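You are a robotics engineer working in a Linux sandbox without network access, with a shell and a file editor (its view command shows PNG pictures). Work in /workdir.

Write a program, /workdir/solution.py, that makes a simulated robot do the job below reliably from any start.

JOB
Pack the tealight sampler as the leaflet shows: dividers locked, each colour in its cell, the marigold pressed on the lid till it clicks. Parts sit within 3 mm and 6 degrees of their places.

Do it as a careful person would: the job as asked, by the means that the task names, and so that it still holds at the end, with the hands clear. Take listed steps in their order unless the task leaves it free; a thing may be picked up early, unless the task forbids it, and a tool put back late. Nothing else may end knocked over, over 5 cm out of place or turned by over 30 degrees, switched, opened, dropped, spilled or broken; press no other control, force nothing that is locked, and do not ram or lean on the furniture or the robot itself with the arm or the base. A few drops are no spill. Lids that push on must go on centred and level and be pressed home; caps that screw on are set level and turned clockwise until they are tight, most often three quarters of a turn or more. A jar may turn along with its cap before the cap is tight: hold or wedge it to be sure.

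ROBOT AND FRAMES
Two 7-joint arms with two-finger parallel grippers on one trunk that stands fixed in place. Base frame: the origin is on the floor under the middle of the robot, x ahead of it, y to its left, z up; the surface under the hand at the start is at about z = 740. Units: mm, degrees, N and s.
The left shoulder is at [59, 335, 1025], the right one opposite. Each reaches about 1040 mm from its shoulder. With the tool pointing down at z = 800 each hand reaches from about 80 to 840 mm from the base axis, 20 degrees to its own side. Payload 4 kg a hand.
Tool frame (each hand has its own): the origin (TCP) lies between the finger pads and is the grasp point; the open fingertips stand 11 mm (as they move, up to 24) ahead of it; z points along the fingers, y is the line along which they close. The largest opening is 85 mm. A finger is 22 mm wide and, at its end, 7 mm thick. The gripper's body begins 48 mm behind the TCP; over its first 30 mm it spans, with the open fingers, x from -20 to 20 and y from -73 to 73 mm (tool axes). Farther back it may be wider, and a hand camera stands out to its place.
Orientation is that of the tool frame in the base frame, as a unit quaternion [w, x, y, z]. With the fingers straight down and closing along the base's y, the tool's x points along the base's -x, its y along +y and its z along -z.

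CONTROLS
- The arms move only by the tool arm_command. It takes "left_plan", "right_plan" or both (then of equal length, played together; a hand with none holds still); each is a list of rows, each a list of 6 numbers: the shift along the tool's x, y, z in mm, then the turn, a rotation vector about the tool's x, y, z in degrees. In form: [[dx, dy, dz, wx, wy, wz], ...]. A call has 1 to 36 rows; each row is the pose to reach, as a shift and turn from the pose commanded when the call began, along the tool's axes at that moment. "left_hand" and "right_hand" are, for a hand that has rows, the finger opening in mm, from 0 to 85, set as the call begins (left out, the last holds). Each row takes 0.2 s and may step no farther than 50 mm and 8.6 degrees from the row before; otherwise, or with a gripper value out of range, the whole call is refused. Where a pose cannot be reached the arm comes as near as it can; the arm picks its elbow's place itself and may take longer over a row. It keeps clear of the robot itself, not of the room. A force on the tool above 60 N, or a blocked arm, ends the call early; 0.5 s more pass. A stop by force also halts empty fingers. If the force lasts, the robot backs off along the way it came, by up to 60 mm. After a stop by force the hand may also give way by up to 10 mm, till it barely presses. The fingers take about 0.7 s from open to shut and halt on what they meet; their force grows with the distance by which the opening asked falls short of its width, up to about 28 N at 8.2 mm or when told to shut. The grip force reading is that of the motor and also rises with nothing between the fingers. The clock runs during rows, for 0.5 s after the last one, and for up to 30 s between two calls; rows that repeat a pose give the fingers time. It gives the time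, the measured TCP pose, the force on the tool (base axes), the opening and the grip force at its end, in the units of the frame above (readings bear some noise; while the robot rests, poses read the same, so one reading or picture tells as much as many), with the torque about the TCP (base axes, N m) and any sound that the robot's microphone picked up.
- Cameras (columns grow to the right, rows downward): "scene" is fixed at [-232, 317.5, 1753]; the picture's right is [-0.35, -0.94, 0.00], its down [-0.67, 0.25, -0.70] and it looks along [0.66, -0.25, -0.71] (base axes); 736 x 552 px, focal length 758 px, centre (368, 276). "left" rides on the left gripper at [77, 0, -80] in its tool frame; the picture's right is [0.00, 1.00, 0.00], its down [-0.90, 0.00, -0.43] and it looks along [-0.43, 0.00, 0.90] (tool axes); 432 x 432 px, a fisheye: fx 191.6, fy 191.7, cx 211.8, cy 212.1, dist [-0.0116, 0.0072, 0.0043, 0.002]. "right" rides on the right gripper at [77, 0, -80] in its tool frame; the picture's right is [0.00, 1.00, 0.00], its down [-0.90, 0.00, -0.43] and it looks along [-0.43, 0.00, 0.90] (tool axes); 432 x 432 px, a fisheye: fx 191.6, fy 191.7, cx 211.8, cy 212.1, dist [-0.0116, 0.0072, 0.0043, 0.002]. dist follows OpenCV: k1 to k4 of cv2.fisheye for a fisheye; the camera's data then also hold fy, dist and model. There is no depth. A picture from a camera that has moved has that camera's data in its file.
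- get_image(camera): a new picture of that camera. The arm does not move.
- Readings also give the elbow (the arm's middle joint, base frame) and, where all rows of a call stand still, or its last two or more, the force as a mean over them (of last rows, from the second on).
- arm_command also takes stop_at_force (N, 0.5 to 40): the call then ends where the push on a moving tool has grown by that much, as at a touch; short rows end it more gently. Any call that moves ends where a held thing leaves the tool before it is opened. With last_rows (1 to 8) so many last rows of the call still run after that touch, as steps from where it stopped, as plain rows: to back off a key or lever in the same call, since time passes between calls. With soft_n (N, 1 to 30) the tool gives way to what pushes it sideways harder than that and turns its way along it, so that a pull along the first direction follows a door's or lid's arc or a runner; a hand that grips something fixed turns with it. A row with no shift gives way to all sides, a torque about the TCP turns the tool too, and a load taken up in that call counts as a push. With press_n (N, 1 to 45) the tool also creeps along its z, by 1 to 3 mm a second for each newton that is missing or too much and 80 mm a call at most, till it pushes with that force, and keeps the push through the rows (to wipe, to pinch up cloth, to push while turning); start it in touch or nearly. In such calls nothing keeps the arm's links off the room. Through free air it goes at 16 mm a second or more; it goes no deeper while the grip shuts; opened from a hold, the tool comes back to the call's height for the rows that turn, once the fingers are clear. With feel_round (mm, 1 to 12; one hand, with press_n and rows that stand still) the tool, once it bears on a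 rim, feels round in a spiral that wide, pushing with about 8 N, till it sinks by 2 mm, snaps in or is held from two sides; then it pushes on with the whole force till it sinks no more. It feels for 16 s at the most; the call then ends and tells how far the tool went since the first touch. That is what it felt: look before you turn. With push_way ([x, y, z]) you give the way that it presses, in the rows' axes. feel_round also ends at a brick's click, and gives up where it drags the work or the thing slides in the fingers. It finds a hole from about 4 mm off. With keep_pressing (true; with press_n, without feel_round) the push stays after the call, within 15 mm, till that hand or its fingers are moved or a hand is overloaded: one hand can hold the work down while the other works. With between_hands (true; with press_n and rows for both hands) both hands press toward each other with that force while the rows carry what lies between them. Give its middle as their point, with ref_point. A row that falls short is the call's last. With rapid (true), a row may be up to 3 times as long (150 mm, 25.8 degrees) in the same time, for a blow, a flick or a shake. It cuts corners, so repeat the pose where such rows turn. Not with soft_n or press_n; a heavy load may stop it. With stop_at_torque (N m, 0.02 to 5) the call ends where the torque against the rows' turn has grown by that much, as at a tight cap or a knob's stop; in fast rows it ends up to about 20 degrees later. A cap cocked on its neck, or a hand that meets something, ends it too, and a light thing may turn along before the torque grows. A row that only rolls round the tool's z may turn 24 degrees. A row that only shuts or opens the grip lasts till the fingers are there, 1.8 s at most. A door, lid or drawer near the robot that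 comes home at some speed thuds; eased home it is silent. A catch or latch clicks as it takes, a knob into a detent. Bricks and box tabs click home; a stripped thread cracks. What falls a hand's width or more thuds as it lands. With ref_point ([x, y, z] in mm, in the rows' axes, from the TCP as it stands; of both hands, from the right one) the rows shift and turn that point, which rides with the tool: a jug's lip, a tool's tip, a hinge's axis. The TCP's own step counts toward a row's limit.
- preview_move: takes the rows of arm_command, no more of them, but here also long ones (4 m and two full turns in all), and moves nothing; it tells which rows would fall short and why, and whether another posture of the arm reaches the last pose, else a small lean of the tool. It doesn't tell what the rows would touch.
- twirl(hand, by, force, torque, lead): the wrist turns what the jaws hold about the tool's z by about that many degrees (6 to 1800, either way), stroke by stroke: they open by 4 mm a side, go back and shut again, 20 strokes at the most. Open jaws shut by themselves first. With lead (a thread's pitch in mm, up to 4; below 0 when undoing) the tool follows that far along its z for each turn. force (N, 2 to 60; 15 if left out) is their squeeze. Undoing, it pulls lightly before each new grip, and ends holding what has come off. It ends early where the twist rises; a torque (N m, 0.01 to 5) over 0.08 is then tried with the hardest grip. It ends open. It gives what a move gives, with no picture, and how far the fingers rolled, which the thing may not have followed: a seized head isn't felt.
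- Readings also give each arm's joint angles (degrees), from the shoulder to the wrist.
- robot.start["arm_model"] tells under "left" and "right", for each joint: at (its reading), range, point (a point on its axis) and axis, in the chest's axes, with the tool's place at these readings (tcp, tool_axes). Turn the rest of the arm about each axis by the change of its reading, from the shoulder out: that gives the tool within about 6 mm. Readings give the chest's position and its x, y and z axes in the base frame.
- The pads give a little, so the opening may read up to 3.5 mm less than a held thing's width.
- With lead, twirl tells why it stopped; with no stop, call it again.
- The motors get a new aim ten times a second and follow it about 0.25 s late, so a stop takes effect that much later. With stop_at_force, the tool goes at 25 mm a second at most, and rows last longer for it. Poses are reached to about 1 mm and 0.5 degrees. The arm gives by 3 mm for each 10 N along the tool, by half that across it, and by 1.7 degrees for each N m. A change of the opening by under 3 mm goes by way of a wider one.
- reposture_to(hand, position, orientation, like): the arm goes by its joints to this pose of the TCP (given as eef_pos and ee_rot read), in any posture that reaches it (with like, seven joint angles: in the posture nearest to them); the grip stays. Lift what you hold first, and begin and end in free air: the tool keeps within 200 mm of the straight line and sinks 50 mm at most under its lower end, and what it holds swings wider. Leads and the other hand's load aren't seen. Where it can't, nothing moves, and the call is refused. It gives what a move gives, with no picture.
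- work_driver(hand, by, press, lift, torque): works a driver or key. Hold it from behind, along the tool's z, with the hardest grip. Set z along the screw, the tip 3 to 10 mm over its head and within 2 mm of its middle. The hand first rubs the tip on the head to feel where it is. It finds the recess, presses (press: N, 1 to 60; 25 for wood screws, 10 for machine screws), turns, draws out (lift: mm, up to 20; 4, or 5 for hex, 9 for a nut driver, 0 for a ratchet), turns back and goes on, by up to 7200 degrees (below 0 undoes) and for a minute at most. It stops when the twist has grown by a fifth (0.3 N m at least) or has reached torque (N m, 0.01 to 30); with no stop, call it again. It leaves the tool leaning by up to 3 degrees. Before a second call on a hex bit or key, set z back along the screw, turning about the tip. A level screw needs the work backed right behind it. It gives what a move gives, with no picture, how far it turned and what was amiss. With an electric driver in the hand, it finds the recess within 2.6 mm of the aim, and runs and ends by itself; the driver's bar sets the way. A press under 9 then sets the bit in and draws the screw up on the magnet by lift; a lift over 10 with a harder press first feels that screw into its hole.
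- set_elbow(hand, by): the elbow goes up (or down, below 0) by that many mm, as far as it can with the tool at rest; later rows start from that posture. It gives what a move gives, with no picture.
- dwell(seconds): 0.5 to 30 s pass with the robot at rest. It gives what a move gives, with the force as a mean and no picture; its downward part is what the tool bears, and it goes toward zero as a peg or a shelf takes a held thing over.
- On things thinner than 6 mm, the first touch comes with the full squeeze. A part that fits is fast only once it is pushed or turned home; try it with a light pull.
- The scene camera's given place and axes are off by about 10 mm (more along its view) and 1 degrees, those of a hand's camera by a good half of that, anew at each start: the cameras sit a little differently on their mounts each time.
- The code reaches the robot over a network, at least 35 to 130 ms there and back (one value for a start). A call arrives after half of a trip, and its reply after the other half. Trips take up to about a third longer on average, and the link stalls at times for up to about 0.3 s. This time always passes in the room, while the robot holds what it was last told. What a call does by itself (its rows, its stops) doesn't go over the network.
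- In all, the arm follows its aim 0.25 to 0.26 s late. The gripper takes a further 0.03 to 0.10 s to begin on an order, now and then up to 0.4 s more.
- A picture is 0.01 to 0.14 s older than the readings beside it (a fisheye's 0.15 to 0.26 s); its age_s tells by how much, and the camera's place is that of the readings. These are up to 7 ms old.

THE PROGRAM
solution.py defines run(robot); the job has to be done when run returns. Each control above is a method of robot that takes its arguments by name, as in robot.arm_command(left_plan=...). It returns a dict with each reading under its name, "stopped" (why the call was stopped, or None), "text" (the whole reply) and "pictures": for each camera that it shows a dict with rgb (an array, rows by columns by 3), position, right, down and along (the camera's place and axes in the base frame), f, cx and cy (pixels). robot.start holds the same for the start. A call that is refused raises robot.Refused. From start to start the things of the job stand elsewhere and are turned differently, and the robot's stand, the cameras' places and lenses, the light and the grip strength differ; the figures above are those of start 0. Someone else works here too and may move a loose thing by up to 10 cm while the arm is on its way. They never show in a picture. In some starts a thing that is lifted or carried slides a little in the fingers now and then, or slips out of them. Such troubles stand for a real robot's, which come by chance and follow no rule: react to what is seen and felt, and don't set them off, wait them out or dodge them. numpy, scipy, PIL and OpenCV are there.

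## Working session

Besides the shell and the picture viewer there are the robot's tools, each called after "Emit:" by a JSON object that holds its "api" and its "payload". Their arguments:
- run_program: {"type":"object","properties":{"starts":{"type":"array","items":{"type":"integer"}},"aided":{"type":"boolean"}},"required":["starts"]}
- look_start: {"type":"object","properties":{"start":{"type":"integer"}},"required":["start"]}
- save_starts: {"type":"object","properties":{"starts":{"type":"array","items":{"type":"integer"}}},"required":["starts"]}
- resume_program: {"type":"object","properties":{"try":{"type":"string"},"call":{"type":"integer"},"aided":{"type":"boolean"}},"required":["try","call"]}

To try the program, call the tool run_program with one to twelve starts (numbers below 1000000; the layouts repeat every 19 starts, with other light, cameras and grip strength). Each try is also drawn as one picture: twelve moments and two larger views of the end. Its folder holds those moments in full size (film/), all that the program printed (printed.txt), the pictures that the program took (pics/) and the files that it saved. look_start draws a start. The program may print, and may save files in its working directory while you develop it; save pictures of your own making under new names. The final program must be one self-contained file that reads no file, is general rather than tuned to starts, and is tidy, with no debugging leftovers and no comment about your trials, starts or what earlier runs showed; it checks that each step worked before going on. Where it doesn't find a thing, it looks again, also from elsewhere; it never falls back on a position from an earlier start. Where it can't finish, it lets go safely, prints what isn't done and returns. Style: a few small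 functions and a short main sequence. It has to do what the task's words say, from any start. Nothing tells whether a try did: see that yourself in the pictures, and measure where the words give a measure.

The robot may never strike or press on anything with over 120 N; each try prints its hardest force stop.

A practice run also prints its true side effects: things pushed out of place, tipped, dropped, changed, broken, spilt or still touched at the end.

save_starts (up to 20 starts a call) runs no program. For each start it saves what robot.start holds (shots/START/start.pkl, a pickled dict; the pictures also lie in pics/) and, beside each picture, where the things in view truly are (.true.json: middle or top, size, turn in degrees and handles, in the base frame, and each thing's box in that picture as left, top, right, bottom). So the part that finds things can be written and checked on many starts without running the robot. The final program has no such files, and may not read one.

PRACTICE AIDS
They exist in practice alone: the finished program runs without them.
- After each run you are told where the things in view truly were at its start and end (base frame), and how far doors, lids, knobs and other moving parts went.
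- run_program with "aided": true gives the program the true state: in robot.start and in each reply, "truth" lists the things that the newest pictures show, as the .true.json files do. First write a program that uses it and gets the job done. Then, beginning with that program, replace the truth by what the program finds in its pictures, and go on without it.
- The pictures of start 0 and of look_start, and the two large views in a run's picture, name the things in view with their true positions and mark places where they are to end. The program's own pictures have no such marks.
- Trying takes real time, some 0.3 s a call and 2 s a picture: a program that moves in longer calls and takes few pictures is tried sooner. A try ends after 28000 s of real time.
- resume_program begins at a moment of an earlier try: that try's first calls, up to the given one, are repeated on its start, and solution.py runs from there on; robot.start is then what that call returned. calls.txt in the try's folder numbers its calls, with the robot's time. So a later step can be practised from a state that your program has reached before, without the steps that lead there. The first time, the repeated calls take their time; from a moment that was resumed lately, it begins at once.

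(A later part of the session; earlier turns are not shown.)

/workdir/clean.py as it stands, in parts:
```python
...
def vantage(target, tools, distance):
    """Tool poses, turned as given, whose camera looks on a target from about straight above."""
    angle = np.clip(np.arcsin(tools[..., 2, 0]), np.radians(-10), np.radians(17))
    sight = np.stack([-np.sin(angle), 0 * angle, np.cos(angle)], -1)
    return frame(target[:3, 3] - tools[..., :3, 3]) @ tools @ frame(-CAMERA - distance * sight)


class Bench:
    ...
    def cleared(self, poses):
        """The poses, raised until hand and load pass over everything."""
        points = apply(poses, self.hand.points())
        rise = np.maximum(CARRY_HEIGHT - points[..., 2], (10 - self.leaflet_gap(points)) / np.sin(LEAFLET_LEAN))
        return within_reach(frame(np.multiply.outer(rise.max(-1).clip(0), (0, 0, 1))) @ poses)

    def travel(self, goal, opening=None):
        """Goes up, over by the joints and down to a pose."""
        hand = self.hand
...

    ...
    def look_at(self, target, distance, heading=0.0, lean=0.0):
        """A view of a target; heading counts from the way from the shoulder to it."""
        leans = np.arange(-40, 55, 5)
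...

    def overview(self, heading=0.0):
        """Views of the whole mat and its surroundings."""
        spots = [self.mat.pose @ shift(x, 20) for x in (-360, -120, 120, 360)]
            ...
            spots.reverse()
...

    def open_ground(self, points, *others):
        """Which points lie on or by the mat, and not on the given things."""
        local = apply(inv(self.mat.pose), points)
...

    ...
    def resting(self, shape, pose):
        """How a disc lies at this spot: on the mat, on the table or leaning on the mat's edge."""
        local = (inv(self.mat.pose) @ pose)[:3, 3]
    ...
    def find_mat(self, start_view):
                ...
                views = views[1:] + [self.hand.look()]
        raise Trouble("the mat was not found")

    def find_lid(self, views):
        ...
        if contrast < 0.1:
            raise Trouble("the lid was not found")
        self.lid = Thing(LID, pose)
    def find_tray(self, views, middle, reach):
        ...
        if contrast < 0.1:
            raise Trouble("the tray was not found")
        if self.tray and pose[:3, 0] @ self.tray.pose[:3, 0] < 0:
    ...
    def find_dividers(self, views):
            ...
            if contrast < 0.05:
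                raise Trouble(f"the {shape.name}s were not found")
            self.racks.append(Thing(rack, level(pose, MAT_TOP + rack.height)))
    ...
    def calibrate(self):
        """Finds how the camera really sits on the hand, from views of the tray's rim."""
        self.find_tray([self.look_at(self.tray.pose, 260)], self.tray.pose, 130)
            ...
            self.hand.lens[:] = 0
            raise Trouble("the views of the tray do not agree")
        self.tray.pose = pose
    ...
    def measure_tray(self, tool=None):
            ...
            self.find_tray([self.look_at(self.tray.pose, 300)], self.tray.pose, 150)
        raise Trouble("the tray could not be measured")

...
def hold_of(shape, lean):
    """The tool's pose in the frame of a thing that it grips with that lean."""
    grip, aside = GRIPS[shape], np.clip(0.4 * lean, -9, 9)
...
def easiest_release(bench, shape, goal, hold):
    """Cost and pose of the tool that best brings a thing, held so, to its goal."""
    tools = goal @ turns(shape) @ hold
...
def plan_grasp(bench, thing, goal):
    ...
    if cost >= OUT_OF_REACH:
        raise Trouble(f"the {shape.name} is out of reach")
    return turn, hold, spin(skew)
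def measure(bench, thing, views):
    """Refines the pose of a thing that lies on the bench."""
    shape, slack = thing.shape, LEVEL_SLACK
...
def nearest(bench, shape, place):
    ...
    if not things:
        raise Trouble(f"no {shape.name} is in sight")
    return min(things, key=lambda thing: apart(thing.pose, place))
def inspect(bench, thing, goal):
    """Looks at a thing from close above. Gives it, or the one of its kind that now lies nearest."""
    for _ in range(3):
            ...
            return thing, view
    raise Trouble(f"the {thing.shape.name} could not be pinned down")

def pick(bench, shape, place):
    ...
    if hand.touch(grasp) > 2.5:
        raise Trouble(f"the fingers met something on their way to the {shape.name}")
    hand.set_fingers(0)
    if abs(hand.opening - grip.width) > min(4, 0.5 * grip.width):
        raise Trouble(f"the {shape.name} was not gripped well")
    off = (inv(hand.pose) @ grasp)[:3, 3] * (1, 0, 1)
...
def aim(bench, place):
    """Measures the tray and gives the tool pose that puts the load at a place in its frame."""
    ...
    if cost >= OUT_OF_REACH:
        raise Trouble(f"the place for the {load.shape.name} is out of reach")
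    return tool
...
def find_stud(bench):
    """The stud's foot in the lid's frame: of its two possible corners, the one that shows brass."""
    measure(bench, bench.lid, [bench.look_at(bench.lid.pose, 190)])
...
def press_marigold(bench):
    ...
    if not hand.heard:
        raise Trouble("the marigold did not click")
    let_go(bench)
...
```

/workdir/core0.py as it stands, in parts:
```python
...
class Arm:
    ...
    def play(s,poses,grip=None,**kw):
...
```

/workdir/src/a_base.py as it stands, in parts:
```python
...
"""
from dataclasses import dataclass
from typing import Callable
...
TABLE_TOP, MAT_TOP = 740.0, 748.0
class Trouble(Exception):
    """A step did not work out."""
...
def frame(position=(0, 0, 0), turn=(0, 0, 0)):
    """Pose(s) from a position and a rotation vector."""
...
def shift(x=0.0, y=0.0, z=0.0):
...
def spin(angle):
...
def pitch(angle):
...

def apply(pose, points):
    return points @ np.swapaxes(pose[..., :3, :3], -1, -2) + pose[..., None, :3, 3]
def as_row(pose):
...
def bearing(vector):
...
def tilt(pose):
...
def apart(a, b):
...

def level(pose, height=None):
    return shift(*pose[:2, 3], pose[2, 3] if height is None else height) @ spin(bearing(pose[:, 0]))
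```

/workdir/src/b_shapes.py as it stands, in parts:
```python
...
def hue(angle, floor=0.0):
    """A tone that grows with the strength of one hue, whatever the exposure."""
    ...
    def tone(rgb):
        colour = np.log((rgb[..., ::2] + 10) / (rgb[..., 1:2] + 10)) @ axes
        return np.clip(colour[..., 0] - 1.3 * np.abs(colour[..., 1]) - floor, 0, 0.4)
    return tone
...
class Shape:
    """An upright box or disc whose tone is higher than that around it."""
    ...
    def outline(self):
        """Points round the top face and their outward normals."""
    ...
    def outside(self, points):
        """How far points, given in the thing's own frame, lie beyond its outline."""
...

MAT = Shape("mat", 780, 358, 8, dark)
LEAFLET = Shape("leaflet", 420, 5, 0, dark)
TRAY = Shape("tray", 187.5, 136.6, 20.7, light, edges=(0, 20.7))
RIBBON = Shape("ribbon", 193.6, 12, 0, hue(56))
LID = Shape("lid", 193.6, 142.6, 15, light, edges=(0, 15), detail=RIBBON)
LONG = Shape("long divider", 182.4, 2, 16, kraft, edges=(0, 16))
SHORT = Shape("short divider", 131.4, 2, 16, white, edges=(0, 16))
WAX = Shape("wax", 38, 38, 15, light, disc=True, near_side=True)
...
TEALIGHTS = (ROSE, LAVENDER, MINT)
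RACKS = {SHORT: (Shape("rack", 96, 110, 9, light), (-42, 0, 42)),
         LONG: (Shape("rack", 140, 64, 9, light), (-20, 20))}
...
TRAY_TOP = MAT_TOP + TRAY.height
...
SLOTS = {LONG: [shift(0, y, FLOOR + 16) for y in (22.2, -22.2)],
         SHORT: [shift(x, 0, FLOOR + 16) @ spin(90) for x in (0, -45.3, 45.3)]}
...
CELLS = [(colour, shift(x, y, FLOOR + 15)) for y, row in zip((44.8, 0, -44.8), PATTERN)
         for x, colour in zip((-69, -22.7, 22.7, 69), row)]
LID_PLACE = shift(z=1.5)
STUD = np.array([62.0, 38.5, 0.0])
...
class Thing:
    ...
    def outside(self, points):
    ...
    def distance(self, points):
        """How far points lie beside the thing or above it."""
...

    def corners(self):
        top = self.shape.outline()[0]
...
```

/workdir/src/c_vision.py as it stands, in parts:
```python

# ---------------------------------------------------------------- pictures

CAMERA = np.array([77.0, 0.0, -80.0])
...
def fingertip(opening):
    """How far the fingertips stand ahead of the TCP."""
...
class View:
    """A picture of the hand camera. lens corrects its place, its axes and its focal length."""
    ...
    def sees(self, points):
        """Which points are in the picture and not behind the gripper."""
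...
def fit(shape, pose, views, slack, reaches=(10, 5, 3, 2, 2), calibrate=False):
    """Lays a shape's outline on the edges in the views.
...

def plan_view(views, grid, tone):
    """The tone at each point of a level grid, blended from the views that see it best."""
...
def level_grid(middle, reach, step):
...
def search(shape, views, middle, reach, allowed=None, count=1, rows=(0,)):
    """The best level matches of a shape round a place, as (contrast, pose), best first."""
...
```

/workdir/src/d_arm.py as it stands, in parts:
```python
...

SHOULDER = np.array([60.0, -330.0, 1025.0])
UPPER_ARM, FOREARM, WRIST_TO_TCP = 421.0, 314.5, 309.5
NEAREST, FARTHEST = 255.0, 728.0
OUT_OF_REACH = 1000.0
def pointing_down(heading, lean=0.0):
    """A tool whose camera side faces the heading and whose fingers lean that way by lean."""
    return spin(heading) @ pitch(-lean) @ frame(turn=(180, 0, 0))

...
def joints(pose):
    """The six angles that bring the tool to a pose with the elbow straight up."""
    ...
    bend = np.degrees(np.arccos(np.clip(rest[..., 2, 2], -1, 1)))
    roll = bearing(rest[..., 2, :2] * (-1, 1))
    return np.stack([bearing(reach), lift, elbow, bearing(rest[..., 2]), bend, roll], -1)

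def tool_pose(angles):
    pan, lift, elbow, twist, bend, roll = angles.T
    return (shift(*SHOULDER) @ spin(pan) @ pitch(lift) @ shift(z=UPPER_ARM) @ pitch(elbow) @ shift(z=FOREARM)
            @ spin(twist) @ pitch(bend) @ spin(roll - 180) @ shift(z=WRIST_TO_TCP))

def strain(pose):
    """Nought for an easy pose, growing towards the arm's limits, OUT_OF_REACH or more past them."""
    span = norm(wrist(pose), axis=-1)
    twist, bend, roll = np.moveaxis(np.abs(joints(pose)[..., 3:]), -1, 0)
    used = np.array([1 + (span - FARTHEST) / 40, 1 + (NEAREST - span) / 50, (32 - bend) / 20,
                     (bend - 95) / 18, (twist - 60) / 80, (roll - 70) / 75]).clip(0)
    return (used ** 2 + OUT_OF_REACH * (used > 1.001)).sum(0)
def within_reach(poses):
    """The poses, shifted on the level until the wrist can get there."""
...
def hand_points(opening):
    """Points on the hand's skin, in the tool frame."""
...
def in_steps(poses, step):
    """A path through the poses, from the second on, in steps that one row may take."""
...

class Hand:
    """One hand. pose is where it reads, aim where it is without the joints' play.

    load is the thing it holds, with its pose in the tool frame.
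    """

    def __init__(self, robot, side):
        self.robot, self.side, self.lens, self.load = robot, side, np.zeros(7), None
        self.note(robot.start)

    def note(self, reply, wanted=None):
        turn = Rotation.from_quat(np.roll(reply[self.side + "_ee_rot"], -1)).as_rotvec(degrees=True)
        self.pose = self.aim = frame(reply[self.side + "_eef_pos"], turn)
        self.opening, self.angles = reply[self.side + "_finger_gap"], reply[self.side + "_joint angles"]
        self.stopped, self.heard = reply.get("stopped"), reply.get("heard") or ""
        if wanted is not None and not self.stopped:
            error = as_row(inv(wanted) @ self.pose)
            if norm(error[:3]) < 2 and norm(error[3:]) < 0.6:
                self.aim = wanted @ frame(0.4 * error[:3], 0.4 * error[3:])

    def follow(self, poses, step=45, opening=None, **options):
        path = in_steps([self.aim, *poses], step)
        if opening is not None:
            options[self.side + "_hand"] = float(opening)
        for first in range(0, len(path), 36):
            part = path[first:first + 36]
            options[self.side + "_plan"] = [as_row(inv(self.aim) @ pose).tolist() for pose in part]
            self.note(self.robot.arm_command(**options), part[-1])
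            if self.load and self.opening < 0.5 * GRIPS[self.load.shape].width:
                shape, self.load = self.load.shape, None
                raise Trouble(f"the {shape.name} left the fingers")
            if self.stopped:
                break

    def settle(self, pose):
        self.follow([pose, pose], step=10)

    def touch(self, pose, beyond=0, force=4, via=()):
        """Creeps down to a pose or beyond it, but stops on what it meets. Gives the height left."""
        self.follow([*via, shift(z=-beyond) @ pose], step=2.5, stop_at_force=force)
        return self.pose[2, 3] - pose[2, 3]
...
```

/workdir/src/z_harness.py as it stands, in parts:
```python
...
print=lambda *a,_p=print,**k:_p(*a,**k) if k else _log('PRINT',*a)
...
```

View /workdir/m.png

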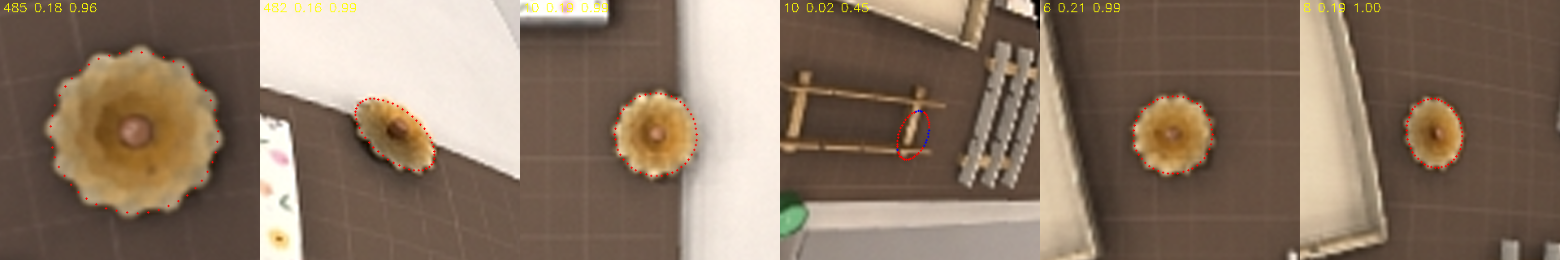

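```bash
cd /workdir && cp -r src src_v1 && python3 - <<'E'
p='src/a_base.py';s=open(p).read()
s=s.replace('''def apply(pose''','''def roll(angle):
    return frame(turn=np.multiply.outer(angle, (1, 0, 0)))


def apply(pose''')
s=s.replace("from dataclasses import dataclass","from dataclasses import dataclass, replace")
s=s.replace('''def level(pose''','''def close_by(a, b, distance, angle):
    row = as_row(inv(a) @ b)
    return norm(row[:3]) < distance and norm(row[3:]) < angle


def level(pose''')
open(p,'w').write(s)

p='src/b_shapes.py';s=open(p).read()
s=s.replace("- floor, 0, 0.4)","- floor, 0, 0.7)")
a=s.index('WAX = ');b=s.index('RACKS = ')
s=s[:a]+'''WAX = Shape("wax", 37.5, 37.5, 15, light, disc=True, near_side=True)
ROSE, LAVENDER, MINT = TEALIGHTS = [
    Shape(f"{name} tealight", 38.4, 38.4, 15, hue(angle), disc=True, edges=(15,), detail=WAX)
    for name, angle in (("rose", 10), ("lavender", 56), ("mint", -138))]
MARIGOLD = Shape("marigold", 42, 42, 7, kraft, disc=True)
BLOOM = replace(MARIGOLD, tone=hue(-70, 0.3))
BOW = Shape("bow", 70, 22, 18, light)
WALL = Shape("tray's wall", 187.5, 2, 20.7, light)

# A divider on its side has its top edge towards +y; TOPPLED is its frame in that of the standing one.
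LYING = {shape: replace(shape, name=f"fallen {shape.name}", width=16, height=2, edges=(0,))
         for shape in (LONG, SHORT)}
TOPPLED = shift(z=-8) @ roll(90) @ shift(z=1)
NOTCHES = {LONG: [(x, 5, 0) for x in (-45.3, 0, 45.3)], SHORT: [(x, -5, 0) for x in (-22.2, 22.2)]}
'''+s[b:]
s=s.replace('MAT = Shape("mat", 780, 358, 8, dark)\nLEAFLET = Shape("leaflet", 420, 5, 0, dark)','MAT = Shape("mat", 780, 358, 8, dark)\nLEAFLET = Shape("leaflet\'s foot", 420, 5, 0, dark)')
s=s.replace('''    def corners(self):''','''    def middle(self):
        return self.pose @ shift(z=-self.shape.height / 2)

    def corners(self):''')
open(p,'w').write(s)

p='src/c_vision.py';s=open(p).read()
s=s.replace('''def plan_view(''','''def best_fit(shape, poses, views, slack):
    return max((fit(shape, pose, views, slack) for pose in poses), key=lambda result: result[1])


def plan_view(''')
open(p,'w').write(s)

p='src/d_arm.py';s=open(p).read()
s=s.replace('''    twist, bend, roll = np.moveaxis(np.abs(joints(pose)[..., 3:]), -1, 0)
    used = np.array([1 + (span - FARTHEST) / 40, 1 + (NEAREST - span) / 50, (32 - bend) / 20,
                     (bend - 95) / 18, (twist - 60) / 80, (roll - 70) / 75]).clip(0)''','''    _, lift, _, twist, bend, turn = np.moveaxis(joints(pose), -1, 0)
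    used = np.array([1 + (span - FARTHEST) / 40, 1 + (NEAREST - span) / 50, (20 - lift) / 20, (32 - bend) / 20,
                     (bend - 95) / 18, (np.abs(twist) - 60) / 80, (np.abs(turn) - 70) / 75]).clip(0)''')
s=s.replace("roll = bearing(rest[..., 2, :2] * (-1, 1))","turn = bearing(rest[..., 2, :2] * (-1, 1))").replace("bend, roll], -1)","bend, turn], -1)")
s=s.replace("pan, lift, elbow, twist, bend, roll = angles.T","pan, lift, elbow, twist, bend, turn = angles.T").replace("spin(roll - 180)","spin(turn - 180)")
s=s.replace("@ frame(turn=(180, 0, 0))","@ roll(180)")
s=s.replace("SHOULDER = np.array([60.0, -330.0, 1025.0])","SHOULDER, LEFT_SHOULDER = np.array([60.0, -330.0, 1025.0]), np.array([60.0, 335.0, 1025.0])")
a=s.index('class Hand:')
s=s[:a]+'''class Hand:
    """One hand. pose is where it reads, aim where it is without the joints' play.

    load is the thing it holds, posed in the tool frame; lost is a load that has left the fingers.
    """

    def __init__(self, robot, side):
        self.robot, self.side, self.lens = robot, side, np.zeros(7)
        self.load = self.lost = None
        self.note(robot.start)

    def note(self, reply, wanted=None):
        turn = Rotation.from_quat(np.roll(reply[self.side + "_ee_rot"], -1)).as_rotvec(degrees=True)
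        self.pose = self.aim = frame(reply[self.side + "_eef_pos"], turn)
        self.opening, self.angles = reply[self.side + "_finger_gap"], reply[self.side + "_joint angles"]
        self.stopped, self.heard = reply.get("stopped") or "", reply.get("heard") or ""
        if wanted is not None and not self.stopped and close_by(wanted, self.pose, 2, 0.6):
            error = as_row(inv(wanted) @ self.pose)
            self.aim = wanted @ frame(0.4 * error[:3], 0.4 * error[3:])
        if self.load and (self.opening < 0.5 * GRIPS[self.load.shape].width or "left the tool" in self.stopped):
            self.lost, self.load = Thing(self.load.shape, self.pose @ self.load.pose), None
            raise Trouble(f"the {self.lost.shape.name} left the fingers")

    def follow(self, poses, step=45, opening=None, **options):
        path = in_steps([self.aim, *poses], step)
        if opening is not None:
            options[self.side + "_hand"] = float(opening)
        for first in range(0, len(path), 36):
            part = path[first:first + 36]
            options[self.side + "_plan"] = [as_row(inv(self.aim) @ pose).tolist() for pose in part]
            self.note(self.robot.arm_command(**options), part[-1])
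            if self.stopped:
                break

    def settle(self, pose, step=10):
        self.follow([pose, pose], step)
        self.check_arrival(pose)

    def check_arrival(self, pose):
        if self.stopped or not close_by(self.pose, pose, 6, 2):
            raise Trouble("the arm did not get where it was sent")

    def touch(self, pose, beyond=0, force=4):
        """Creeps down to a pose or beyond it, but stops on what it meets. Gives the height left."""
        self.follow([shift(z=-beyond) @ pose], step=2.5, stop_at_force=force)
        return self.pose[2, 3] - pose[2, 3]

    def press(self, force, path, **options):
        """Presses straight down while the tool follows a level path."""
        self.follow(path, press_n=force, push_way=(-self.aim[2, :3]).tolist(), **options)

    def set_fingers(self, opening):
        self.follow([self.aim] * 2, opening=opening)

    def reposture(self, pose):
        """Goes to a pose by the joints, ending with the elbow up."""
        own_shoulder = shift(*(SHOULDER - LEFT_SHOULDER) * (self.side == "left"))
        pan, lift, elbow, twist, bend, turn = joints(own_shoulder @ pose).tolist()
        self.note(self.robot.reposture_to(
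            hand=self.side, position=pose[:3, 3].tolist(), like=[pan, lift, 0, elbow, -twist, bend, -turn],
            orientation=np.roll(Rotation.from_matrix(pose[:3, :3]).as_quat(), 1).tolist()), pose)

    def straighten(self):
        """Takes an easy posture high above the bench."""
        self.reposture(shift(*SHOULDER) @ spin(bearing(self.pose[:3, 3] - SHOULDER)) @ shift(400, 0, 40)
                       @ pointing_down(0))

    def look(self):
        picture = self.robot.get_image(camera=self.side)["pictures"][self.side]
        return View(picture, self.pose, self.opening, self.lens)

    def points(self):
        return np.vstack([hand_points(self.opening)] + ([self.load.corners()] if self.load else []))


def park(helper):
    """Swings the left hand round its shoulder, away from the bench."""
    start = helper.pose
    arm = start[:3, 3] - LEFT_SHOULDER
    shares = np.linspace(0, 1, 21)[1:]
    radii = np.interp(shares, (0, 0.4), (norm(arm[:2]), 340))
    heights = np.interp(shares, (0, 0.3), (arm[2], 50))
    helper.follow([shift(*LEFT_SHOULDER) @ spin(bearing(arm) + share * (70 - bearing(arm))) @ shift(radius, 0, height)
                   @ spin(-bearing(arm)) @ shift(*-start[:3, 3]) @ start
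                   for share, radius, height in zip(shares, radii, heights)])
'''
open(p,'w').write(s)
E
cat > src/e_bench.py <<'E'


# ---------------------------------------------------------------- the bench

CARRY_HEIGHT = 797.0
LEAFLET_LEAN, LEAFLET_HEIGHT = np.radians(25), 290.0
LEVEL_SLACK, FREE_SLACK = (6, 6, 0, 0, 0, 3), (5, 5, 4, 4, 4, 3)


def vantage(target, tools, distance):
    """Tool poses, turned as given, whose camera looks on a target from about straight above."""
    angle = np.clip(np.arcsin(tools[..., 2, 0]), np.radians(-10), np.radians(17))
    sight = np.stack([-np.sin(angle), 0 * angle, np.cos(angle)], -1)
    return frame(target[:3, 3] - tools[..., :3, 3]) @ tools @ frame(-CAMERA - distance * sight)


class Bench:
    """What is known to lie where, and moves of the right hand that keep clear of it."""

    def __init__(self, robot):
        self.robot, self.hand, self.helper = robot, Hand(robot, "right"), Hand(robot, "left")
        self.mat = self.leaflet = self.tray = self.lid = None
        self.racks, self.loose, self.failed_grasps = [], [], []
        self.cells = [None] * len(CELLS)

    def obstacles(self, *left_out):
        things = [self.tray, self.lid, *self.racks, *self.loose]
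        return [thing for thing in things if thing and thing not in left_out]

    def leaflet_gap(self, points):
        """How far points lie before or beside the leaflet, which leans back from its foot."""
        x, y, z = np.moveaxis(apply(inv(self.leaflet.pose), points), -1, 0)
        return np.maximum(z * np.sin(LEAFLET_LEAN) - y * np.cos(LEAFLET_LEAN) - 8,
                          np.abs(x) - self.leaflet.shape.length / 2 - 30)

    def open_ground(self, points, *others):
        """Which points lie on or by the mat, and not on the given things."""
        local = apply(inv(self.mat.pose), points)
        free = (np.abs(local[..., 0]) < 650) & (np.abs(local[..., 1] - 50) < 290) & (self.leaflet_gap(points) > 0)
        for thing in filter(None, others):
            free &= thing.outside(points) > 10
        return free

    def effort(self, poses, opening, obstacles):
        """A cost of tool poses: for the arm's strain, tight spots, far turns and earlier failures."""
        points = apply(poses, hand_points(opening))
        gaps = np.array([thing.distance(points).min(-1) for thing in obstacles] + [self.leaflet_gap(points).min(-1)])
        turning = 1 - poses[..., :3, 0] @ self.hand.pose[:3, 0]
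        repeats = sum((norm(poses[..., :3, 3] - failed[:3, 3], axis=-1) < 15)
                      & (norm(poses[..., :3, :3] - failed[:3, :3], axis=(-1, -2)) < 0.6) for failed in self.failed_grasps)
        return strain(poses) + (((8 - gaps).clip(0) / 4) ** 2).sum(0) + 0.3 * turning + repeats

    def cleared(self, poses):
        """The poses, raised until hand and load pass over everything."""
        points = apply(poses, self.hand.points())
        x, y, _ = np.moveaxis(apply(inv(self.leaflet.pose), points), -1, 0)
        beside = (np.abs(x) - self.leaflet.shape.length / 2 - 35).clip(0)
        roof = TABLE_TOP + np.minimum((y + 20) / np.tan(LEAFLET_LEAN), LEAFLET_HEIGHT - 6 * beside)
        rise = (np.maximum(roof, CARRY_HEIGHT) - points[..., 2]).max(-1).clip(0)
        return within_reach(frame(np.multiply.outer(rise, (0, 0, 1))) @ poses)

    def travel(self, goal, opening=None):
        """Goes up, over by the joints and down to a pose."""
        hand = self.hand
        if hand.angles[1] < 0 or abs(hand.angles[2]) > 100:
            hand.follow([self.cleared(hand.pose)])
            hand.straighten()
        start, end = self.cleared(np.array([hand.pose, goal]))
        count = int(max(norm(end[:3, 3] - start[:3, 3]) / 28, norm(as_row(inv(start) @ end)[3:]) / 5)) + 2
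        shares = (1 - np.cos(np.linspace(0, np.pi, count + 1))) / 2
        path = tool_pose(joints(start) + shares[:, None] * (joints(end) - joints(start)))
        path[:, 2, 3] = start[2, 3] + shares * (end[2, 3] - start[2, 3])
        hand.follow([*self.cleared(path), goal, goal], opening=opening)
        hand.check_arrival(goal)

    def adjust(self, goal):
        """Goes to a pose: straight if it is close by, else by way of free air."""
        if not close_by(self.hand.pose, goal, 15, 10):
            self.travel(goal)
        self.hand.settle(goal)

    def look_from(self, pose):
        self.travel(self.cleared(pose), None if self.hand.load else 85)
        return self.hand.look()

    def look_at(self, target, distance, heading=0.0, lean=0.0):
        """A view of a target; heading counts from the way from the shoulder to it."""
        leans = np.arange(-40, 55, 5)
        wanted = vantage(target, pointing_down(bearing(target[:3, 3] - SHOULDER) + heading, leans), distance)
        poses = self.cleared(wanted)
        shifted = norm(poses[:, :3, 3] - wanted[:, :3, 3], axis=1)
        return self.look_from(poses[np.argmin(strain(poses) + ((leans - lean) / 15) ** 2 + (shifted / 40) ** 2)])

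    def overview(self):
        """Views of the whole mat and its surroundings."""
        spots = [self.mat.pose @ shift(x, 20) for x in (-380, -125, 125, 380)]
        if apart(spots[-1], self.hand.pose) < apart(spots[0], self.hand.pose):
            spots.reverse()
        across = bearing(self.mat.pose[:, 1])
        return [self.look_at(spot, 340, across - bearing(spot[:3, 3] - SHOULDER), 15) for spot in spots]


# ---------------------------------------------------------------- finding things

def facing_away(pose):
    """The pose or its half turn, whichever has its y axis pointing away from the robot."""
    return pose if pose[:2, 1] @ (pose[:3, 3] - SHOULDER)[:2] > 0 else pose @ spin(180)


def find_mat(bench):
    hand = bench.hand
    views = [View(bench.robot.start["pictures"]["right"], hand.pose, hand.opening, hand.lens)]
    for turn in (-35, 10, 55, None):
        (contrast, pose), = search(MAT, views, shift(550, -200, MAT_TOP), 450)
        pose, quality = fit(MAT, pose, views, (10, 10, 0, 0, 0, 3))
        if contrast > 0.12 and quality > 0.3:
            bench.mat = Thing(MAT, facing_away(pose))
            bench.leaflet = Thing(replace(LEAFLET, length=900), level(bench.mat.pose @ shift(y=200), TABLE_TOP))
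            return
        if turn is not None:
            hand.reposture(shift(*SHOULDER) @ spin(turn) @ shift(430, 0, 50) @ pointing_down(0, 20))
            views = views[1:] + [hand.look()]
    raise Trouble("the mat was not found")


def find_leaflet(bench, views):
    """Narrows the room kept free for the leaflet down to where its foot shows."""
    (contrast, pose), = search(LEAFLET, views, level(bench.mat.pose @ shift(y=290), TABLE_TOP), 200,
                               lambda points: apply(inv(bench.mat.pose), points)[..., 1] > 215)
    if contrast > 0.09:
        bench.leaflet = Thing(LEAFLET, pose if pose[:3, 1] @ bench.mat.pose[:3, 1] > 0 else pose @ spin(180))


def find_lid(bench, views, middle, reach):
    (contrast, pose), = search(RIBBON, views, level(middle, MAT_TOP + 15), reach, bench.open_ground)
    if contrast < 0.1:
        raise Trouble("the lid was not found")
    bench.lid = Thing(LID, pose)


def find_tray(bench, views, middle, reach):
    (contrast, pose), = search(TRAY, views, level(middle, TRAY_TOP - 4), reach,
                               lambda points: bench.open_ground(points, bench.lid))
    if contrast < 0.1:
        raise Trouble("the tray was not found")
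    if bench.tray and pose[:3, 0] @ bench.tray.pose[:3, 0] < 0:
        pose = pose @ spin(180)
    bench.tray = Thing(TRAY, level(pose, TRAY_TOP))


def find_dividers(bench, views):
    def allowed(points):
        inner = bench.mat.outside(points) < -30
        return inner & np.all([thing.outside(points) > 40 for thing in bench.obstacles()], axis=0)

    bench.racks, bench.loose = [], []
    for shape, (rack, rows) in RACKS.items():
        (contrast, pose), = search(shape, views, level(bench.mat.pose, MAT_TOP + 13), 400, allowed, rows=rows)
        if contrast < 0.05:
            raise Trouble(f"the {shape.name}s were not found")
        bench.racks.append(Thing(rack, level(pose, MAT_TOP + rack.height)))
        bench.loose += [Thing(shape, level(pose, MAT_TOP + 20) @ shift(y=row)) for row in rows]


def mat_edge(bench, pose):
    """How far a spot lies beyond the mat's nearest edge, and the bearing out over that edge."""
    local = (inv(bench.mat.pose) @ pose)[:2, 3]
    past = np.abs(local) - (MAT.length / 2, MAT.width / 2)
    return past.max(), bearing(bench.mat.pose[:, past.argmax()] * local[past.argmax()])


def resting(bench, shape, pose):
    """How a disc lies at this spot: on the mat, on the table or leaning on the mat's edge."""
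    (beyond, outward), radius = mat_edge(bench, pose), shape.length / 2
    if not 0 < beyond < radius:
        return level(pose, shape.height + (MAT_TOP if beyond <= 0 else TABLE_TOP))
    slope = np.arcsin(MAT.height / (radius + beyond))
    top = TABLE_TOP + radius * np.sin(slope) + shape.height * np.cos(slope)
    return shift(*pose[:2, 3], top) @ spin(outward) @ pitch(np.degrees(slope))


def find_discs(bench, views, middle, reach):
    """Renews what is known of the tealights and the marigold round a place, but for those on the tray."""
    def in_sight(thing):
        return (apart(thing.pose, middle) < reach - 5 and bench.tray.outside(thing.pose[None, :3, 3])[0] > 10
                and any(view.sees(thing.corners()).all() for view in views))

    bench.loose = [thing for thing in bench.loose if not (thing.shape.disc and in_sight(thing))]
    for shape, least in [(colour, 0.17) for colour in TEALIGHTS] + [(MARIGOLD, 0.06)]:
        known = [thing for thing in bench.loose if thing.shape is shape]
        known += [] if shape is MARIGOLD else [bench.tray, bench.lid]
        for contrast, pose in search(BLOOM if shape is MARIGOLD else shape, views, level(middle, MAT_TOP + 6), reach,
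                                     lambda points: bench.open_ground(points, *known), count=6):
            if contrast > least:
                bench.loose.append(Thing(shape, resting(bench, shape, pose)))


def calibrate(bench):
    """Finds how the camera really sits on the hand, from views of the tray's rim."""
    find_tray(bench, [bench.look_at(bench.tray.pose, 260)], bench.tray.pose, 130)
    views = [bench.look_at(bench.tray.pose, *stance) for stance in
             ((250, -80, 15), (160, -80, -20), (150, -10, 0), (160, 75, 30), (190, 80, -25))]
    pose, quality = fit(TRAY, bench.tray.pose, views, (20, 20, 1, 0, 0, 5), (16, 12, 8, 5, 3, 2, 2), calibrate=True)
    if quality < 0.65:
        bench.hand.lens[:] = 0
        raise Trouble("the views of the tray do not agree")
    bench.tray.pose = pose


def survey(bench):
    views = bench.overview()
    find_leaflet(bench, views)
    find_lid(bench, views, bench.mat.pose, 600)
    find_tray(bench, views, bench.mat.pose, 400)
    calibrate(bench)
    bench.mat.pose = fit(MAT, bench.mat.pose, views, (10, 10, 0, 0, 0, 3))[0]
    find_dividers(bench, views)
    find_discs(bench, views, bench.mat.pose, 680)


def measure_tray(bench):
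    """Measures the tray anew, and seeks it if it was moved. Gives the view of it."""
    for heading in (0, 40, -40):
        view = bench.look_at(bench.tray.pose, 190, heading)
        pose, quality = fit(TRAY, bench.tray.pose, [view], LEVEL_SLACK)
        if quality > 0.65:
            bench.tray.pose = pose
            return view
        find_tray(bench, [bench.look_at(bench.tray.pose, 300, heading)], bench.tray.pose, 150)
    raise Trouble("the tray could not be measured")


def read_cells(bench):
    """Notes which colour sits in each cell. A tealight elsewhere on the tray counts as loose."""
    view, tray = measure_tray(bench), bench.tray
    bench.cells = [None] * len(CELLS)
    bench.loose = [thing for thing in bench.loose if not thing.shape.disc or tray.outside(thing.pose[None, :3, 3])[0] > 10]
    for colour in TEALIGHTS:
        for contrast, pose in search(colour, [view], level(tray.pose, TRAY_TOP - 3), 130,
                                     lambda points: tray.outside(points) < 10, count=5):
            distances = [apart(pose, tray.pose @ cell) for _, cell in CELLS]
            if contrast > 0.17 and min(distances) < 7:
                bench.cells[np.argmin(distances)] = colour
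            elif contrast > 0.17:
                bench.loose.append(Thing(colour, level(pose, TRAY_TOP + 12)))


def measure_disc(bench, thing, views):
    """A disc's pose and the fit's quality. One that does not lie plainly flat is tried in many ways."""
    shape = thing.shape
    flat, quality = fit(shape, thing.pose, views, (5, 5, 0, 0, 0, 0))
    beyond, outward = mat_edge(bench, flat)
    if quality > 0.72 and tilt(flat) < 1 and not -5 < beyond < shape.length / 2 + 5:
        return flat, quality
    spot = shift(*flat[:2, 3], shape.height) @ spin(outward)
    starts = [shift(z=MAT_TOP - 2) @ spot @ pitch(slope) for slope in (0, 14, 26)] + [shift(z=TABLE_TOP) @ spot]
    if quality < 0.6:
        starts += [shift(z=TRAY_TOP) @ spot] + [shift(z=MAT_TOP + 10) @ spot @ spin(way) @ pitch(25) for way in (0, 90, 180, 270)]
    pose, quality = best_fit(shape, starts, views, (5, 5, 5, 10, 10, 0))
    lowest = Thing(shape, pose).corners()[:, 2].min()
    sinking = min((lowest - ground for ground in (TABLE_TOP, MAT_TOP)), key=abs)
    return shift(z=-sinking * (lowest < MAT_TOP + 4)) @ pose, quality


def measure(bench, thing, views):
    """Refines the pose of a thing that lies on the bench."""
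    if thing.shape.disc:
        pose, quality = measure_disc(bench, thing, views)
    elif thing.shape is LID:
        pose, quality = best_fit(LID, [thing.pose @ shift(x) for x in (0, -12, 12)], views, FREE_SLACK)
    else:
        pose, quality = fit(thing.shape, thing.pose, views, LEVEL_SLACK)
    if quality < 0.5:
        raise Trouble(f"the {thing.shape.name} is not where it was")
    thing.pose = pose


def measure_load(hand, view):
    """Notes how the load sits in the fingers now."""
    load = hand.load
    starts = [shift(x) @ load.pose for x in (0, -7, 7)]
    pose, quality = best_fit(load.shape, [view.tool @ start for start in starts], [view], GRIPS[load.shape].play)
    if quality > 0.5:
        load.pose = inv(view.tool) @ pose


def find_stud(bench):
    """The stud's foot in the lid's frame: of its two possible corners, the one that shows brass."""
    darkness = []
    for corner in (STUD, -STUD):
        spot = bench.lid.pose @ shift(*corner[:2], 3)
        patch = plan_view([bench.look_at(spot, 140)], level_grid(spot, 9, 0.5), light)
        darkness.append(1 - ndimage.gaussian_filter(patch, 3)[14:23, 14:23].min() / np.percentile(patch, 80))
    return (STUD, -STUD)[np.argmax(darkness)]


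def find_fallen(bench, shape, near):
    """Finds a divider that lies, leans or stands round a place."""
    near = level(near, MAT_TOP + 10)
    heading = (bearing(near[:, 0]) - bearing(near[:3, 3] - SHOULDER) + 90) % 180 - 90
    views = [bench.look_at(near @ shift(y=y), 190, heading) for y in (0, -80, 80)]
    raise Trouble(f"the fallen {shape.name} was not found")
E
cat > src/f_steps.py <<'E'


# ---------------------------------------------------------------- picking and placing

@dataclass(frozen=True)
class Grip:
    width: float  # between the pads when they hold
    opening: float  # to come down with
    depth: float  # of the fingertips under the thing's top face
    release: float  # opening to let go with
    play: tuple = None  # how the thing may sit off in the fingers


GRIPS = {**dict.fromkeys((LONG, SHORT, WALL), Grip(2, 18, 9, 12, (2, 0.5, 0, 0, 0, 0.3))),
         **dict.fromkeys(LYING.values(), Grip(15, 28, 2, 30)),
         **dict.fromkeys(TEALIGHTS, Grip(38, 50, 9, 46, (3, 0.7, 1.5, 0, 4, 0))),
         LID: Grip(18, 44, -3, 36, (4, 1, 2, 1, 3, 1.5)),
         MARIGOLD: Grip(41, 56, 5.5, 52, (3, 1, 0, 0, 0, 0))}
HANDOVER = shift(450, -80, 900) @ spin(-60)


def turns(shape):
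    """The turns about its upright axis that leave a thing's outline as it is."""
    return spin(np.arange(0, 360, 10 if shape.disc else 180))


def hold_of(shape, lean):
    """The tool's pose in the frame of a thing that it grips with that lean."""
    grip, aside = GRIPS[shape], np.clip(0.4 * lean, -9, 9)
    depth = grip.depth - (11 - abs(aside)) * np.sin(np.radians(abs(lean)))
    return shift(z=-depth) @ pointing_down(0, lean) @ shift(aside, 0, -fingertip(grip.width))


def easiest_release(bench, shape, goal, hold):
    """Cost and pose of the tool that best brings a thing, held so, to its goal."""
    tools = goal @ turns(shape) @ hold
    bow = [Thing(BOW, bench.lid.pose @ shift(z=BOW.height))] if shape is MARIGOLD else []
    costs = bench.effort(tools, GRIPS[shape].release, bow)
    return costs.min(), tools[costs.argmin()]


def home_for(bench, goal):
    """The tool's pose that has the load at its goal."""
    load = bench.hand.load
    cost, tool = easiest_release(bench, load.shape, goal, inv(load.pose))
    if cost >= OUT_OF_REACH:
        raise Trouble(f"the place for the {load.shape.name} is out of reach")
    return tool


def plan_grasp(bench, thing, goal, others=()):
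    """The hold on a thing that suits both pick and goal, and the skew with which to come at it."""
    shape, options = thing.shape, []
    ignored = (thing, bench.tray, *bench.racks) if shape in (WALL, LONG, SHORT, *LYING.values()) else (thing,)
    obstacles = [other for other in (*bench.obstacles(*ignored), *others) if other.outside(thing.pose[None, :3, 3])[0] > 0]
    for lean in range(-40, 65, 5):
        holds = turns(shape) @ hold_of(shape, lean)
        later = 0 if goal is None else min(easiest_release(bench, shape, goal, holds[0])[0], OUT_OF_REACH / 2)
        for skew in range(-40, 45, 5) if shape is LID else (0,):
            tools = thing.pose @ spin(skew) @ holds
            costs = bench.effort(tools, GRIPS[shape].opening, obstacles) + (tools[:, 2, 1] / 0.2) ** 2
            options.append((costs.min() + later + (lean / 30) ** 2 + (skew / 8) ** 2, holds[costs.argmin()], spin(skew)))
    cost, hold, skew = min(options, key=lambda option: option[0])
    if cost >= OUT_OF_REACH:
        raise Trouble(f"the {shape.name} is out of reach")
    return hold, skew


def nearest(bench, shape, place):
    things = [thing for thing in (*bench.loose, bench.lid) if thing.shape is shape]
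    if not things:
        raise Trouble(f"no {shape.name} is in sight")
    return min(things, key=lambda thing: apart(thing.pose, place))


def inspect(bench, thing, goal):
    """Looks at a thing from close above. Gives it, or the one of its kind that now lies nearest."""
    for _ in range(3):
        hold, skew = plan_grasp(bench, thing, goal)
        expected = thing.pose
        view = bench.look_from(vantage(expected, expected @ skew @ hold, 210 if thing.shape is LID else 150))
        if thing.shape is LID:
            find_lid(bench, [view], expected, 120)
        find_discs(bench, [view], expected, 125)
        thing = nearest(bench, thing.shape, expected)
        if apart(thing.pose, expected) < 25:
            return thing, view
    raise Trouble(f"the {thing.shape.name} could not be pinned down")


def grasp(bench, thing, goal, view=None, others=()):
    """Closes the fingers on a thing. With a view of it, takes a second look from just above it."""
    hand, shape, grip = bench.hand, thing.shape, GRIPS[thing.shape]
    above = shift(z=24 if shape is LID else grip.depth + 10)
    hold, skew = plan_grasp(bench, thing, goal, others)
    bench.travel(above @ thing.pose @ skew @ hold, grip.opening)
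    if view:
        measure(bench, thing, [view, hand.look()])
        hold, skew = plan_grasp(bench, thing, goal, others)
    tool = thing.pose @ skew @ hold
    bench.adjust(above @ tool)
    bench.failed_grasps.append(tool)
    if hand.touch(tool, 3 if shape in LYING.values() else 0, force=3) > 2.5:
        raise Trouble(f"the fingers met something on their way to the {shape.name}")
    hand.set_fingers(0)
    if not 0.6 * grip.width < hand.opening < grip.width + (7 if shape is LID else 3.5):
        raise Trouble(f"the {shape.name} was not gripped well")
    bench.failed_grasps.clear()
    hand.load = Thing(shape, frame((inv(hand.pose) @ tool)[:3, 3] * (1, 0, 1)) @ inv(hold))
    if thing in bench.loose:
        bench.loose.remove(thing)


def lift(bench):
    bench.hand.follow([shift(z=18) @ bench.hand.aim], step=6)


def pick(bench, shape, goal):
    """Takes up the nearest thing of that shape. Gives the pose in which it lay."""
    thing, view = inspect(bench, nearest(bench, shape, goal), goal)
    if shape is not LID and shape.disc:
        thing.pose = fit(shape, thing.pose, [view], (5, 5, 0, 0, 0, 0))[0]
    else:
        measure(bench, thing, [view])
    grasp(bench, thing, goal, None if shape in RACKS else view)
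    lift(bench)
    return thing.pose


def let_go(bench):
    hand = bench.hand
    opening = GRIPS[hand.load.shape].release if hand.load else hand.opening + 10
    hand.load = None
    hand.set_fingers(min(opening, 85))
    hand.follow([bench.cleared(hand.aim)], step=10)


def set_down(bench):
    """Puts the load on a free part of the mat."""
    hand, shape = bench.hand, bench.hand.load.shape
    spots = level_grid(bench.mat.pose, 400, 40).reshape(-1, 3) + (0, 0, shape.height)
    room = np.min([-bench.mat.outside(spots)] + [thing.outside(spots) for thing in bench.obstacles()
                                                 if thing.shape is not shape or shape is not LID], axis=0)
    needed = min(np.hypot(shape.length, shape.width) / 2 + 20, room.max() - 1)
    goals = [shift(*spot) @ spin(bearing(spot - SHOULDER)) for spot in spots[room > needed]]
    goal = min(goals, key=lambda goal: apart(goal, hand.pose) / 300
               + easiest_release(bench, shape, goal, inv(hand.load.pose))[0])
    home = home_for(bench, goal)
    bench.travel(shift(z=15) @ home)
    hand.touch(home, 8, force=3)
    let_go(bench)
    if shape is LID:
        bench.lid.pose = goal
    elif shape.disc:
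        bench.loose.append(Thing(shape, goal))


def pick_squarely(bench, shape, goal):
    """Picks a thing. One that could only be had awkwardly is first set down within easy reach."""
    lay, hand = pick(bench, shape, goal), bench.hand
    hold = inv(hand.load.pose)
    if (-hold[2, 2] < np.cos(np.radians(32)) or (shape is MARIGOLD and tilt(lay) > 6)
            or easiest_release(bench, shape, goal, hold)[0] > 20):
        set_down(bench)
        pick(bench, shape, goal)


def stand_up(bench, shape, goal):
    """Has the left hand turn a divider that is held flat upright, and takes it back by its top edge."""
    hand, helper = bench.hand, bench.helper
    parked, hold = helper.pose, inv(hand.load.pose)
    flat = HANDOVER @ shift(shape.length / 2 + 4, 0, 1) @ spin(0 if hold[0, 0] > 0 else 180)
    quarter = 90 if hold[0, 0] > 0 else -90
    standing = HANDOVER @ roll(quarter) @ inv(HANDOVER) @ flat @ inv(TOPPLED)
    try:
        helper.reposture(HANDOVER @ roll(-quarter) @ pitch(90))
        helper.set_fingers(36)
        bench.travel(frame(45 * HANDOVER[:3, 0]) @ flat @ hold)
        hand.settle(flat @ hold)
        helper.set_fingers(0)
        if not 1 < helper.opening < 4:
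            raise Trouble(f"the left hand did not get the {shape.name}")
        hand.lost = Thing(shape, flat)
        let_go(bench)
        hand.settle(shift(z=50) @ hand.aim)
        helper.settle(HANDOVER @ pitch(90))
        grasp(bench, Thing(shape, standing), goal, others=[Thing(replace(MAT, length=400), HANDOVER @ shift(-230, 0, 120))])
        hand.lost = None
    finally:
        helper.set_fingers(36)
        helper.follow([helper.aim @ shift(z=-60)], step=15)
        helper.reposture(parked)


def hover(bench, base, place, height):
    """Holds the load over a place in the frame of the tray or the lid. Gives the tool's pose for it."""
    hand = bench.hand
    bench.travel(shift(z=height) @ home_for(bench, base.pose @ place))
    view = hand.look()
    measure_load(hand, view)
    if hand.load.shape is not LID:
        pose, quality = fit(base.shape, base.pose, [view], LEVEL_SLACK)
        if quality < 0.45:
            raise Trouble(f"the {base.shape.name} is not where it was")
        base.pose = pose
    home = home_for(bench, base.pose @ place)
    bench.adjust(shift(z=height) @ home)
    return home


def seat(bench, home, sway, force):
    """Sways the load under a light push until it drops in, then presses it home. Gives the height left."""
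    hand = bench.hand
    beats = np.arange(32)[:, None]
    swell = np.interp(beats, (0, 4, 22, 31), (0, 0.5, 1, 0))
    across = home[:3, 1] * (1, 1, 0)
    sways = swell * (3.2 * np.sin(beats * np.pi / 6) * np.cross(across, (0, 0, 1)) + sway * np.sin(beats * np.pi / 2.5) * across)
    hand.press(2.5, frame(sways) @ hand.aim)
    if hand.pose[2, 3] - home[2, 3] < 11:
        hand.press(force, frame(sways[-12:] / 2) @ hand.aim)
    return hand.pose[2, 3] - home[2, 3]


def feel_top(bench, shape, place):
    """Presses a fingertip on the middle of a part in the tray. Gives how far it stands above its place."""
    hand = bench.hand
    tools = np.array([bench.tray.pose @ place @ turn @ shift(0, 3.5, GRIPS[shape].depth) @ hold_of(shape, lean)
                      for turn in turns(shape) for lean in range(-20, 45, 5)])
    tool = tools[np.argmin(bench.effort(tools, 0, []) + 4 * (1 + tools[:, 2, 2]))]
    bench.travel(shift(z=18) @ tool, 0)
    return hand.touch(tool, 4, force=6)


# ---------------------------------------------------------------- the steps of the leaflet

def slot_strain(trays):
    """How hard the arm finds the worst slot of a tray in each of these poses."""
    leans = np.arange(-10, 35, 5)
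    return np.max([np.min([strain(trays @ slot @ turn @ hold_of(shape, lean)) + (lean / 30) ** 2
                           for turn in turns(shape) for lean in leans], axis=0)
                   for shape, slots in SLOTS.items() for slot in slots], axis=0)


def draw_tray_near(bench):
    """Slides the tray a little nearer by its wall if a slot is hard to reach."""
    hand, tray = bench.hand, bench.tray
    if slot_strain(tray.pose) < 1.5:
        return
    measure_tray(bench)
    tray = bench.tray
    moves = np.array([(x, y, yaw) for x in range(-40, 41, 8) for y in range(-40, 41, 8) for yaw in range(-20, 21, 5)
                      if np.hypot(x, y) <= 40])
    poses = tray.pose @ frame(moves * (1, 1, 0), moves * (0, 0, 1))
    rim = apply(poses, TRAY.outline()[0])
    room = np.min([-bench.mat.outside(rim) + 40] + [thing.outside(rim) for thing in bench.obstacles(tray)], axis=(0, 2))
    goal = poses[np.argmin(slot_strain(poses) + norm(moves / (80, 80, 40), axis=1) + ((12 - room).clip(0) / 3) ** 2)]
    side = min((shift(y=y) for y in (-67.3, 67.3)), key=lambda side: apart(tray.pose @ side, frame(SHOULDER)))
    grasp(bench, Thing(WALL, tray.pose @ side), goal @ side)
    hand.settle(goal @ side @ inv(hand.load.pose), step=4)
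    let_go(bench)
    tray.pose = goal
    measure_tray(bench)


def take_divider(bench, shape, goal):
    """Takes a divider by its top edge: one that has fallen if there is one, else the next from its rack."""
    hand = bench.hand
    if not hand.lost:
        try:
            return pick(bench, shape, goal)
        except Trouble:
            hand.lost = hand.lost or nearest(bench, shape, goal)
            if hand.lost in bench.loose:
                bench.loose.remove(hand.lost)
            raise
    thing = hand.lost = find_fallen(bench, shape, hand.lost.pose)
    grasp(bench, thing, goal if thing.shape is shape else None)
    hand.lost = None
    lift(bench)
    if thing.shape is not shape:
        stand_up(bench, shape, goal)


def lock_divider(bench, shape, slot):
    hand = bench.hand
    if not hand.load:
        take_divider(bench, shape, bench.tray.pose @ slot)
    if seat(bench, hover(bench, bench.tray, slot, 27), sway=1.3, force=10) > 6:
        raise Trouble(f"the {shape.name} does not go into its slot")
    let_go(bench)
    hand.lost = Thing(shape, bench.tray.pose @ slot)
    view = measure_tray(bench)
    pose, quality = fit(shape, bench.tray.pose @ slot, [view], (2, 2, 0, 0, 0, 1), (4, 3, 2))
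    if quality < 0.5 or not close_by(pose, bench.tray.pose @ slot, 3, 3) or abs(feel_top(bench, shape, slot)) > 2:
        raise Trouble(f"the {shape.name} does not sit in its slot")
    hand.lost = None


def fill_cell(bench, index):
    hand, (colour, cell) = bench.hand, CELLS[index]
    if not bench.cells[index]:
        release = shift(*cell[:2, 3], GRIPS[colour].depth + 1)
        if not hand.load:
            pick(bench, colour, bench.tray.pose @ release)
        if hand.touch(hover(bench, bench.tray, release, 14), force=3) > 2:
            raise Trouble(f"the {colour.name} does not go into its cell")
        let_go(bench)
        read_cells(bench)
    if bench.cells[index] is not colour:
        raise Trouble(f"a cell does not hold its {colour.name}")


def close_lid(bench):
    if bench.cells != [colour for colour, _ in CELLS]:
        raise Trouble("the cells are not filled as the leaflet shows")
    if not bench.hand.load:
        pick_squarely(bench, LID, bench.tray.pose @ LID_PLACE)
    if seat(bench, hover(bench, bench.tray, LID_PLACE, 22), sway=2.5, force=15) > 4:
        raise Trouble("the lid does not go on")
    let_go(bench)
    bench.lid.pose = bench.tray.pose @ LID_PLACE
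    measure(bench, bench.lid, [bench.look_at(bench.lid.pose, 190, heading) for heading in (-40, 40)])
    if tilt(bench.lid.pose) > 2 or abs(bench.lid.pose[2, 3] - TRAY_TOP - LID_PLACE[2, 3]) > 2.5:
        raise Trouble("the lid is not home")
    bench.lid.pose = level(bench.lid.pose, TRAY_TOP + LID_PLACE[2, 3])
    bench.tray.pose = bench.lid.pose @ inv(LID_PLACE)


def press_marigold(bench):
    hand = bench.hand
    place = shift(*find_stud(bench)[:2], MARIGOLD.height)
    pick_squarely(bench, MARIGOLD, bench.lid.pose @ place)
    hand.touch(hover(bench, bench.lid, place, 14), 2, force=3)
    if not hand.heard:
        hand.press(20, [hand.aim] * 6, feel_round=5)
    if not hand.heard:
        raise Trouble("the marigold did not click")
    let_go(bench)
    bench.look_at(bench.lid.pose, 190)


def regroup(bench):
    """After a step has failed: gets clear, and finds out anew what lies where."""
    hand = bench.hand
    if not hand.load:
        let_go(bench)
    elif hand.load.shape in (LID, MARIGOLD):
        set_down(bench)
    if not bench.loose:
        return


def persist(step, bench, *arguments):
    for attempt in range(6):
        try:
            if attempt:
                regroup(bench)
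            return step(bench, *arguments)
        except (Trouble, bench.robot.Refused) as trouble:
            print(f"Trouble: {trouble}")
    raise Trouble(step.__name__)
E
echo
```

```text
(no output)
```

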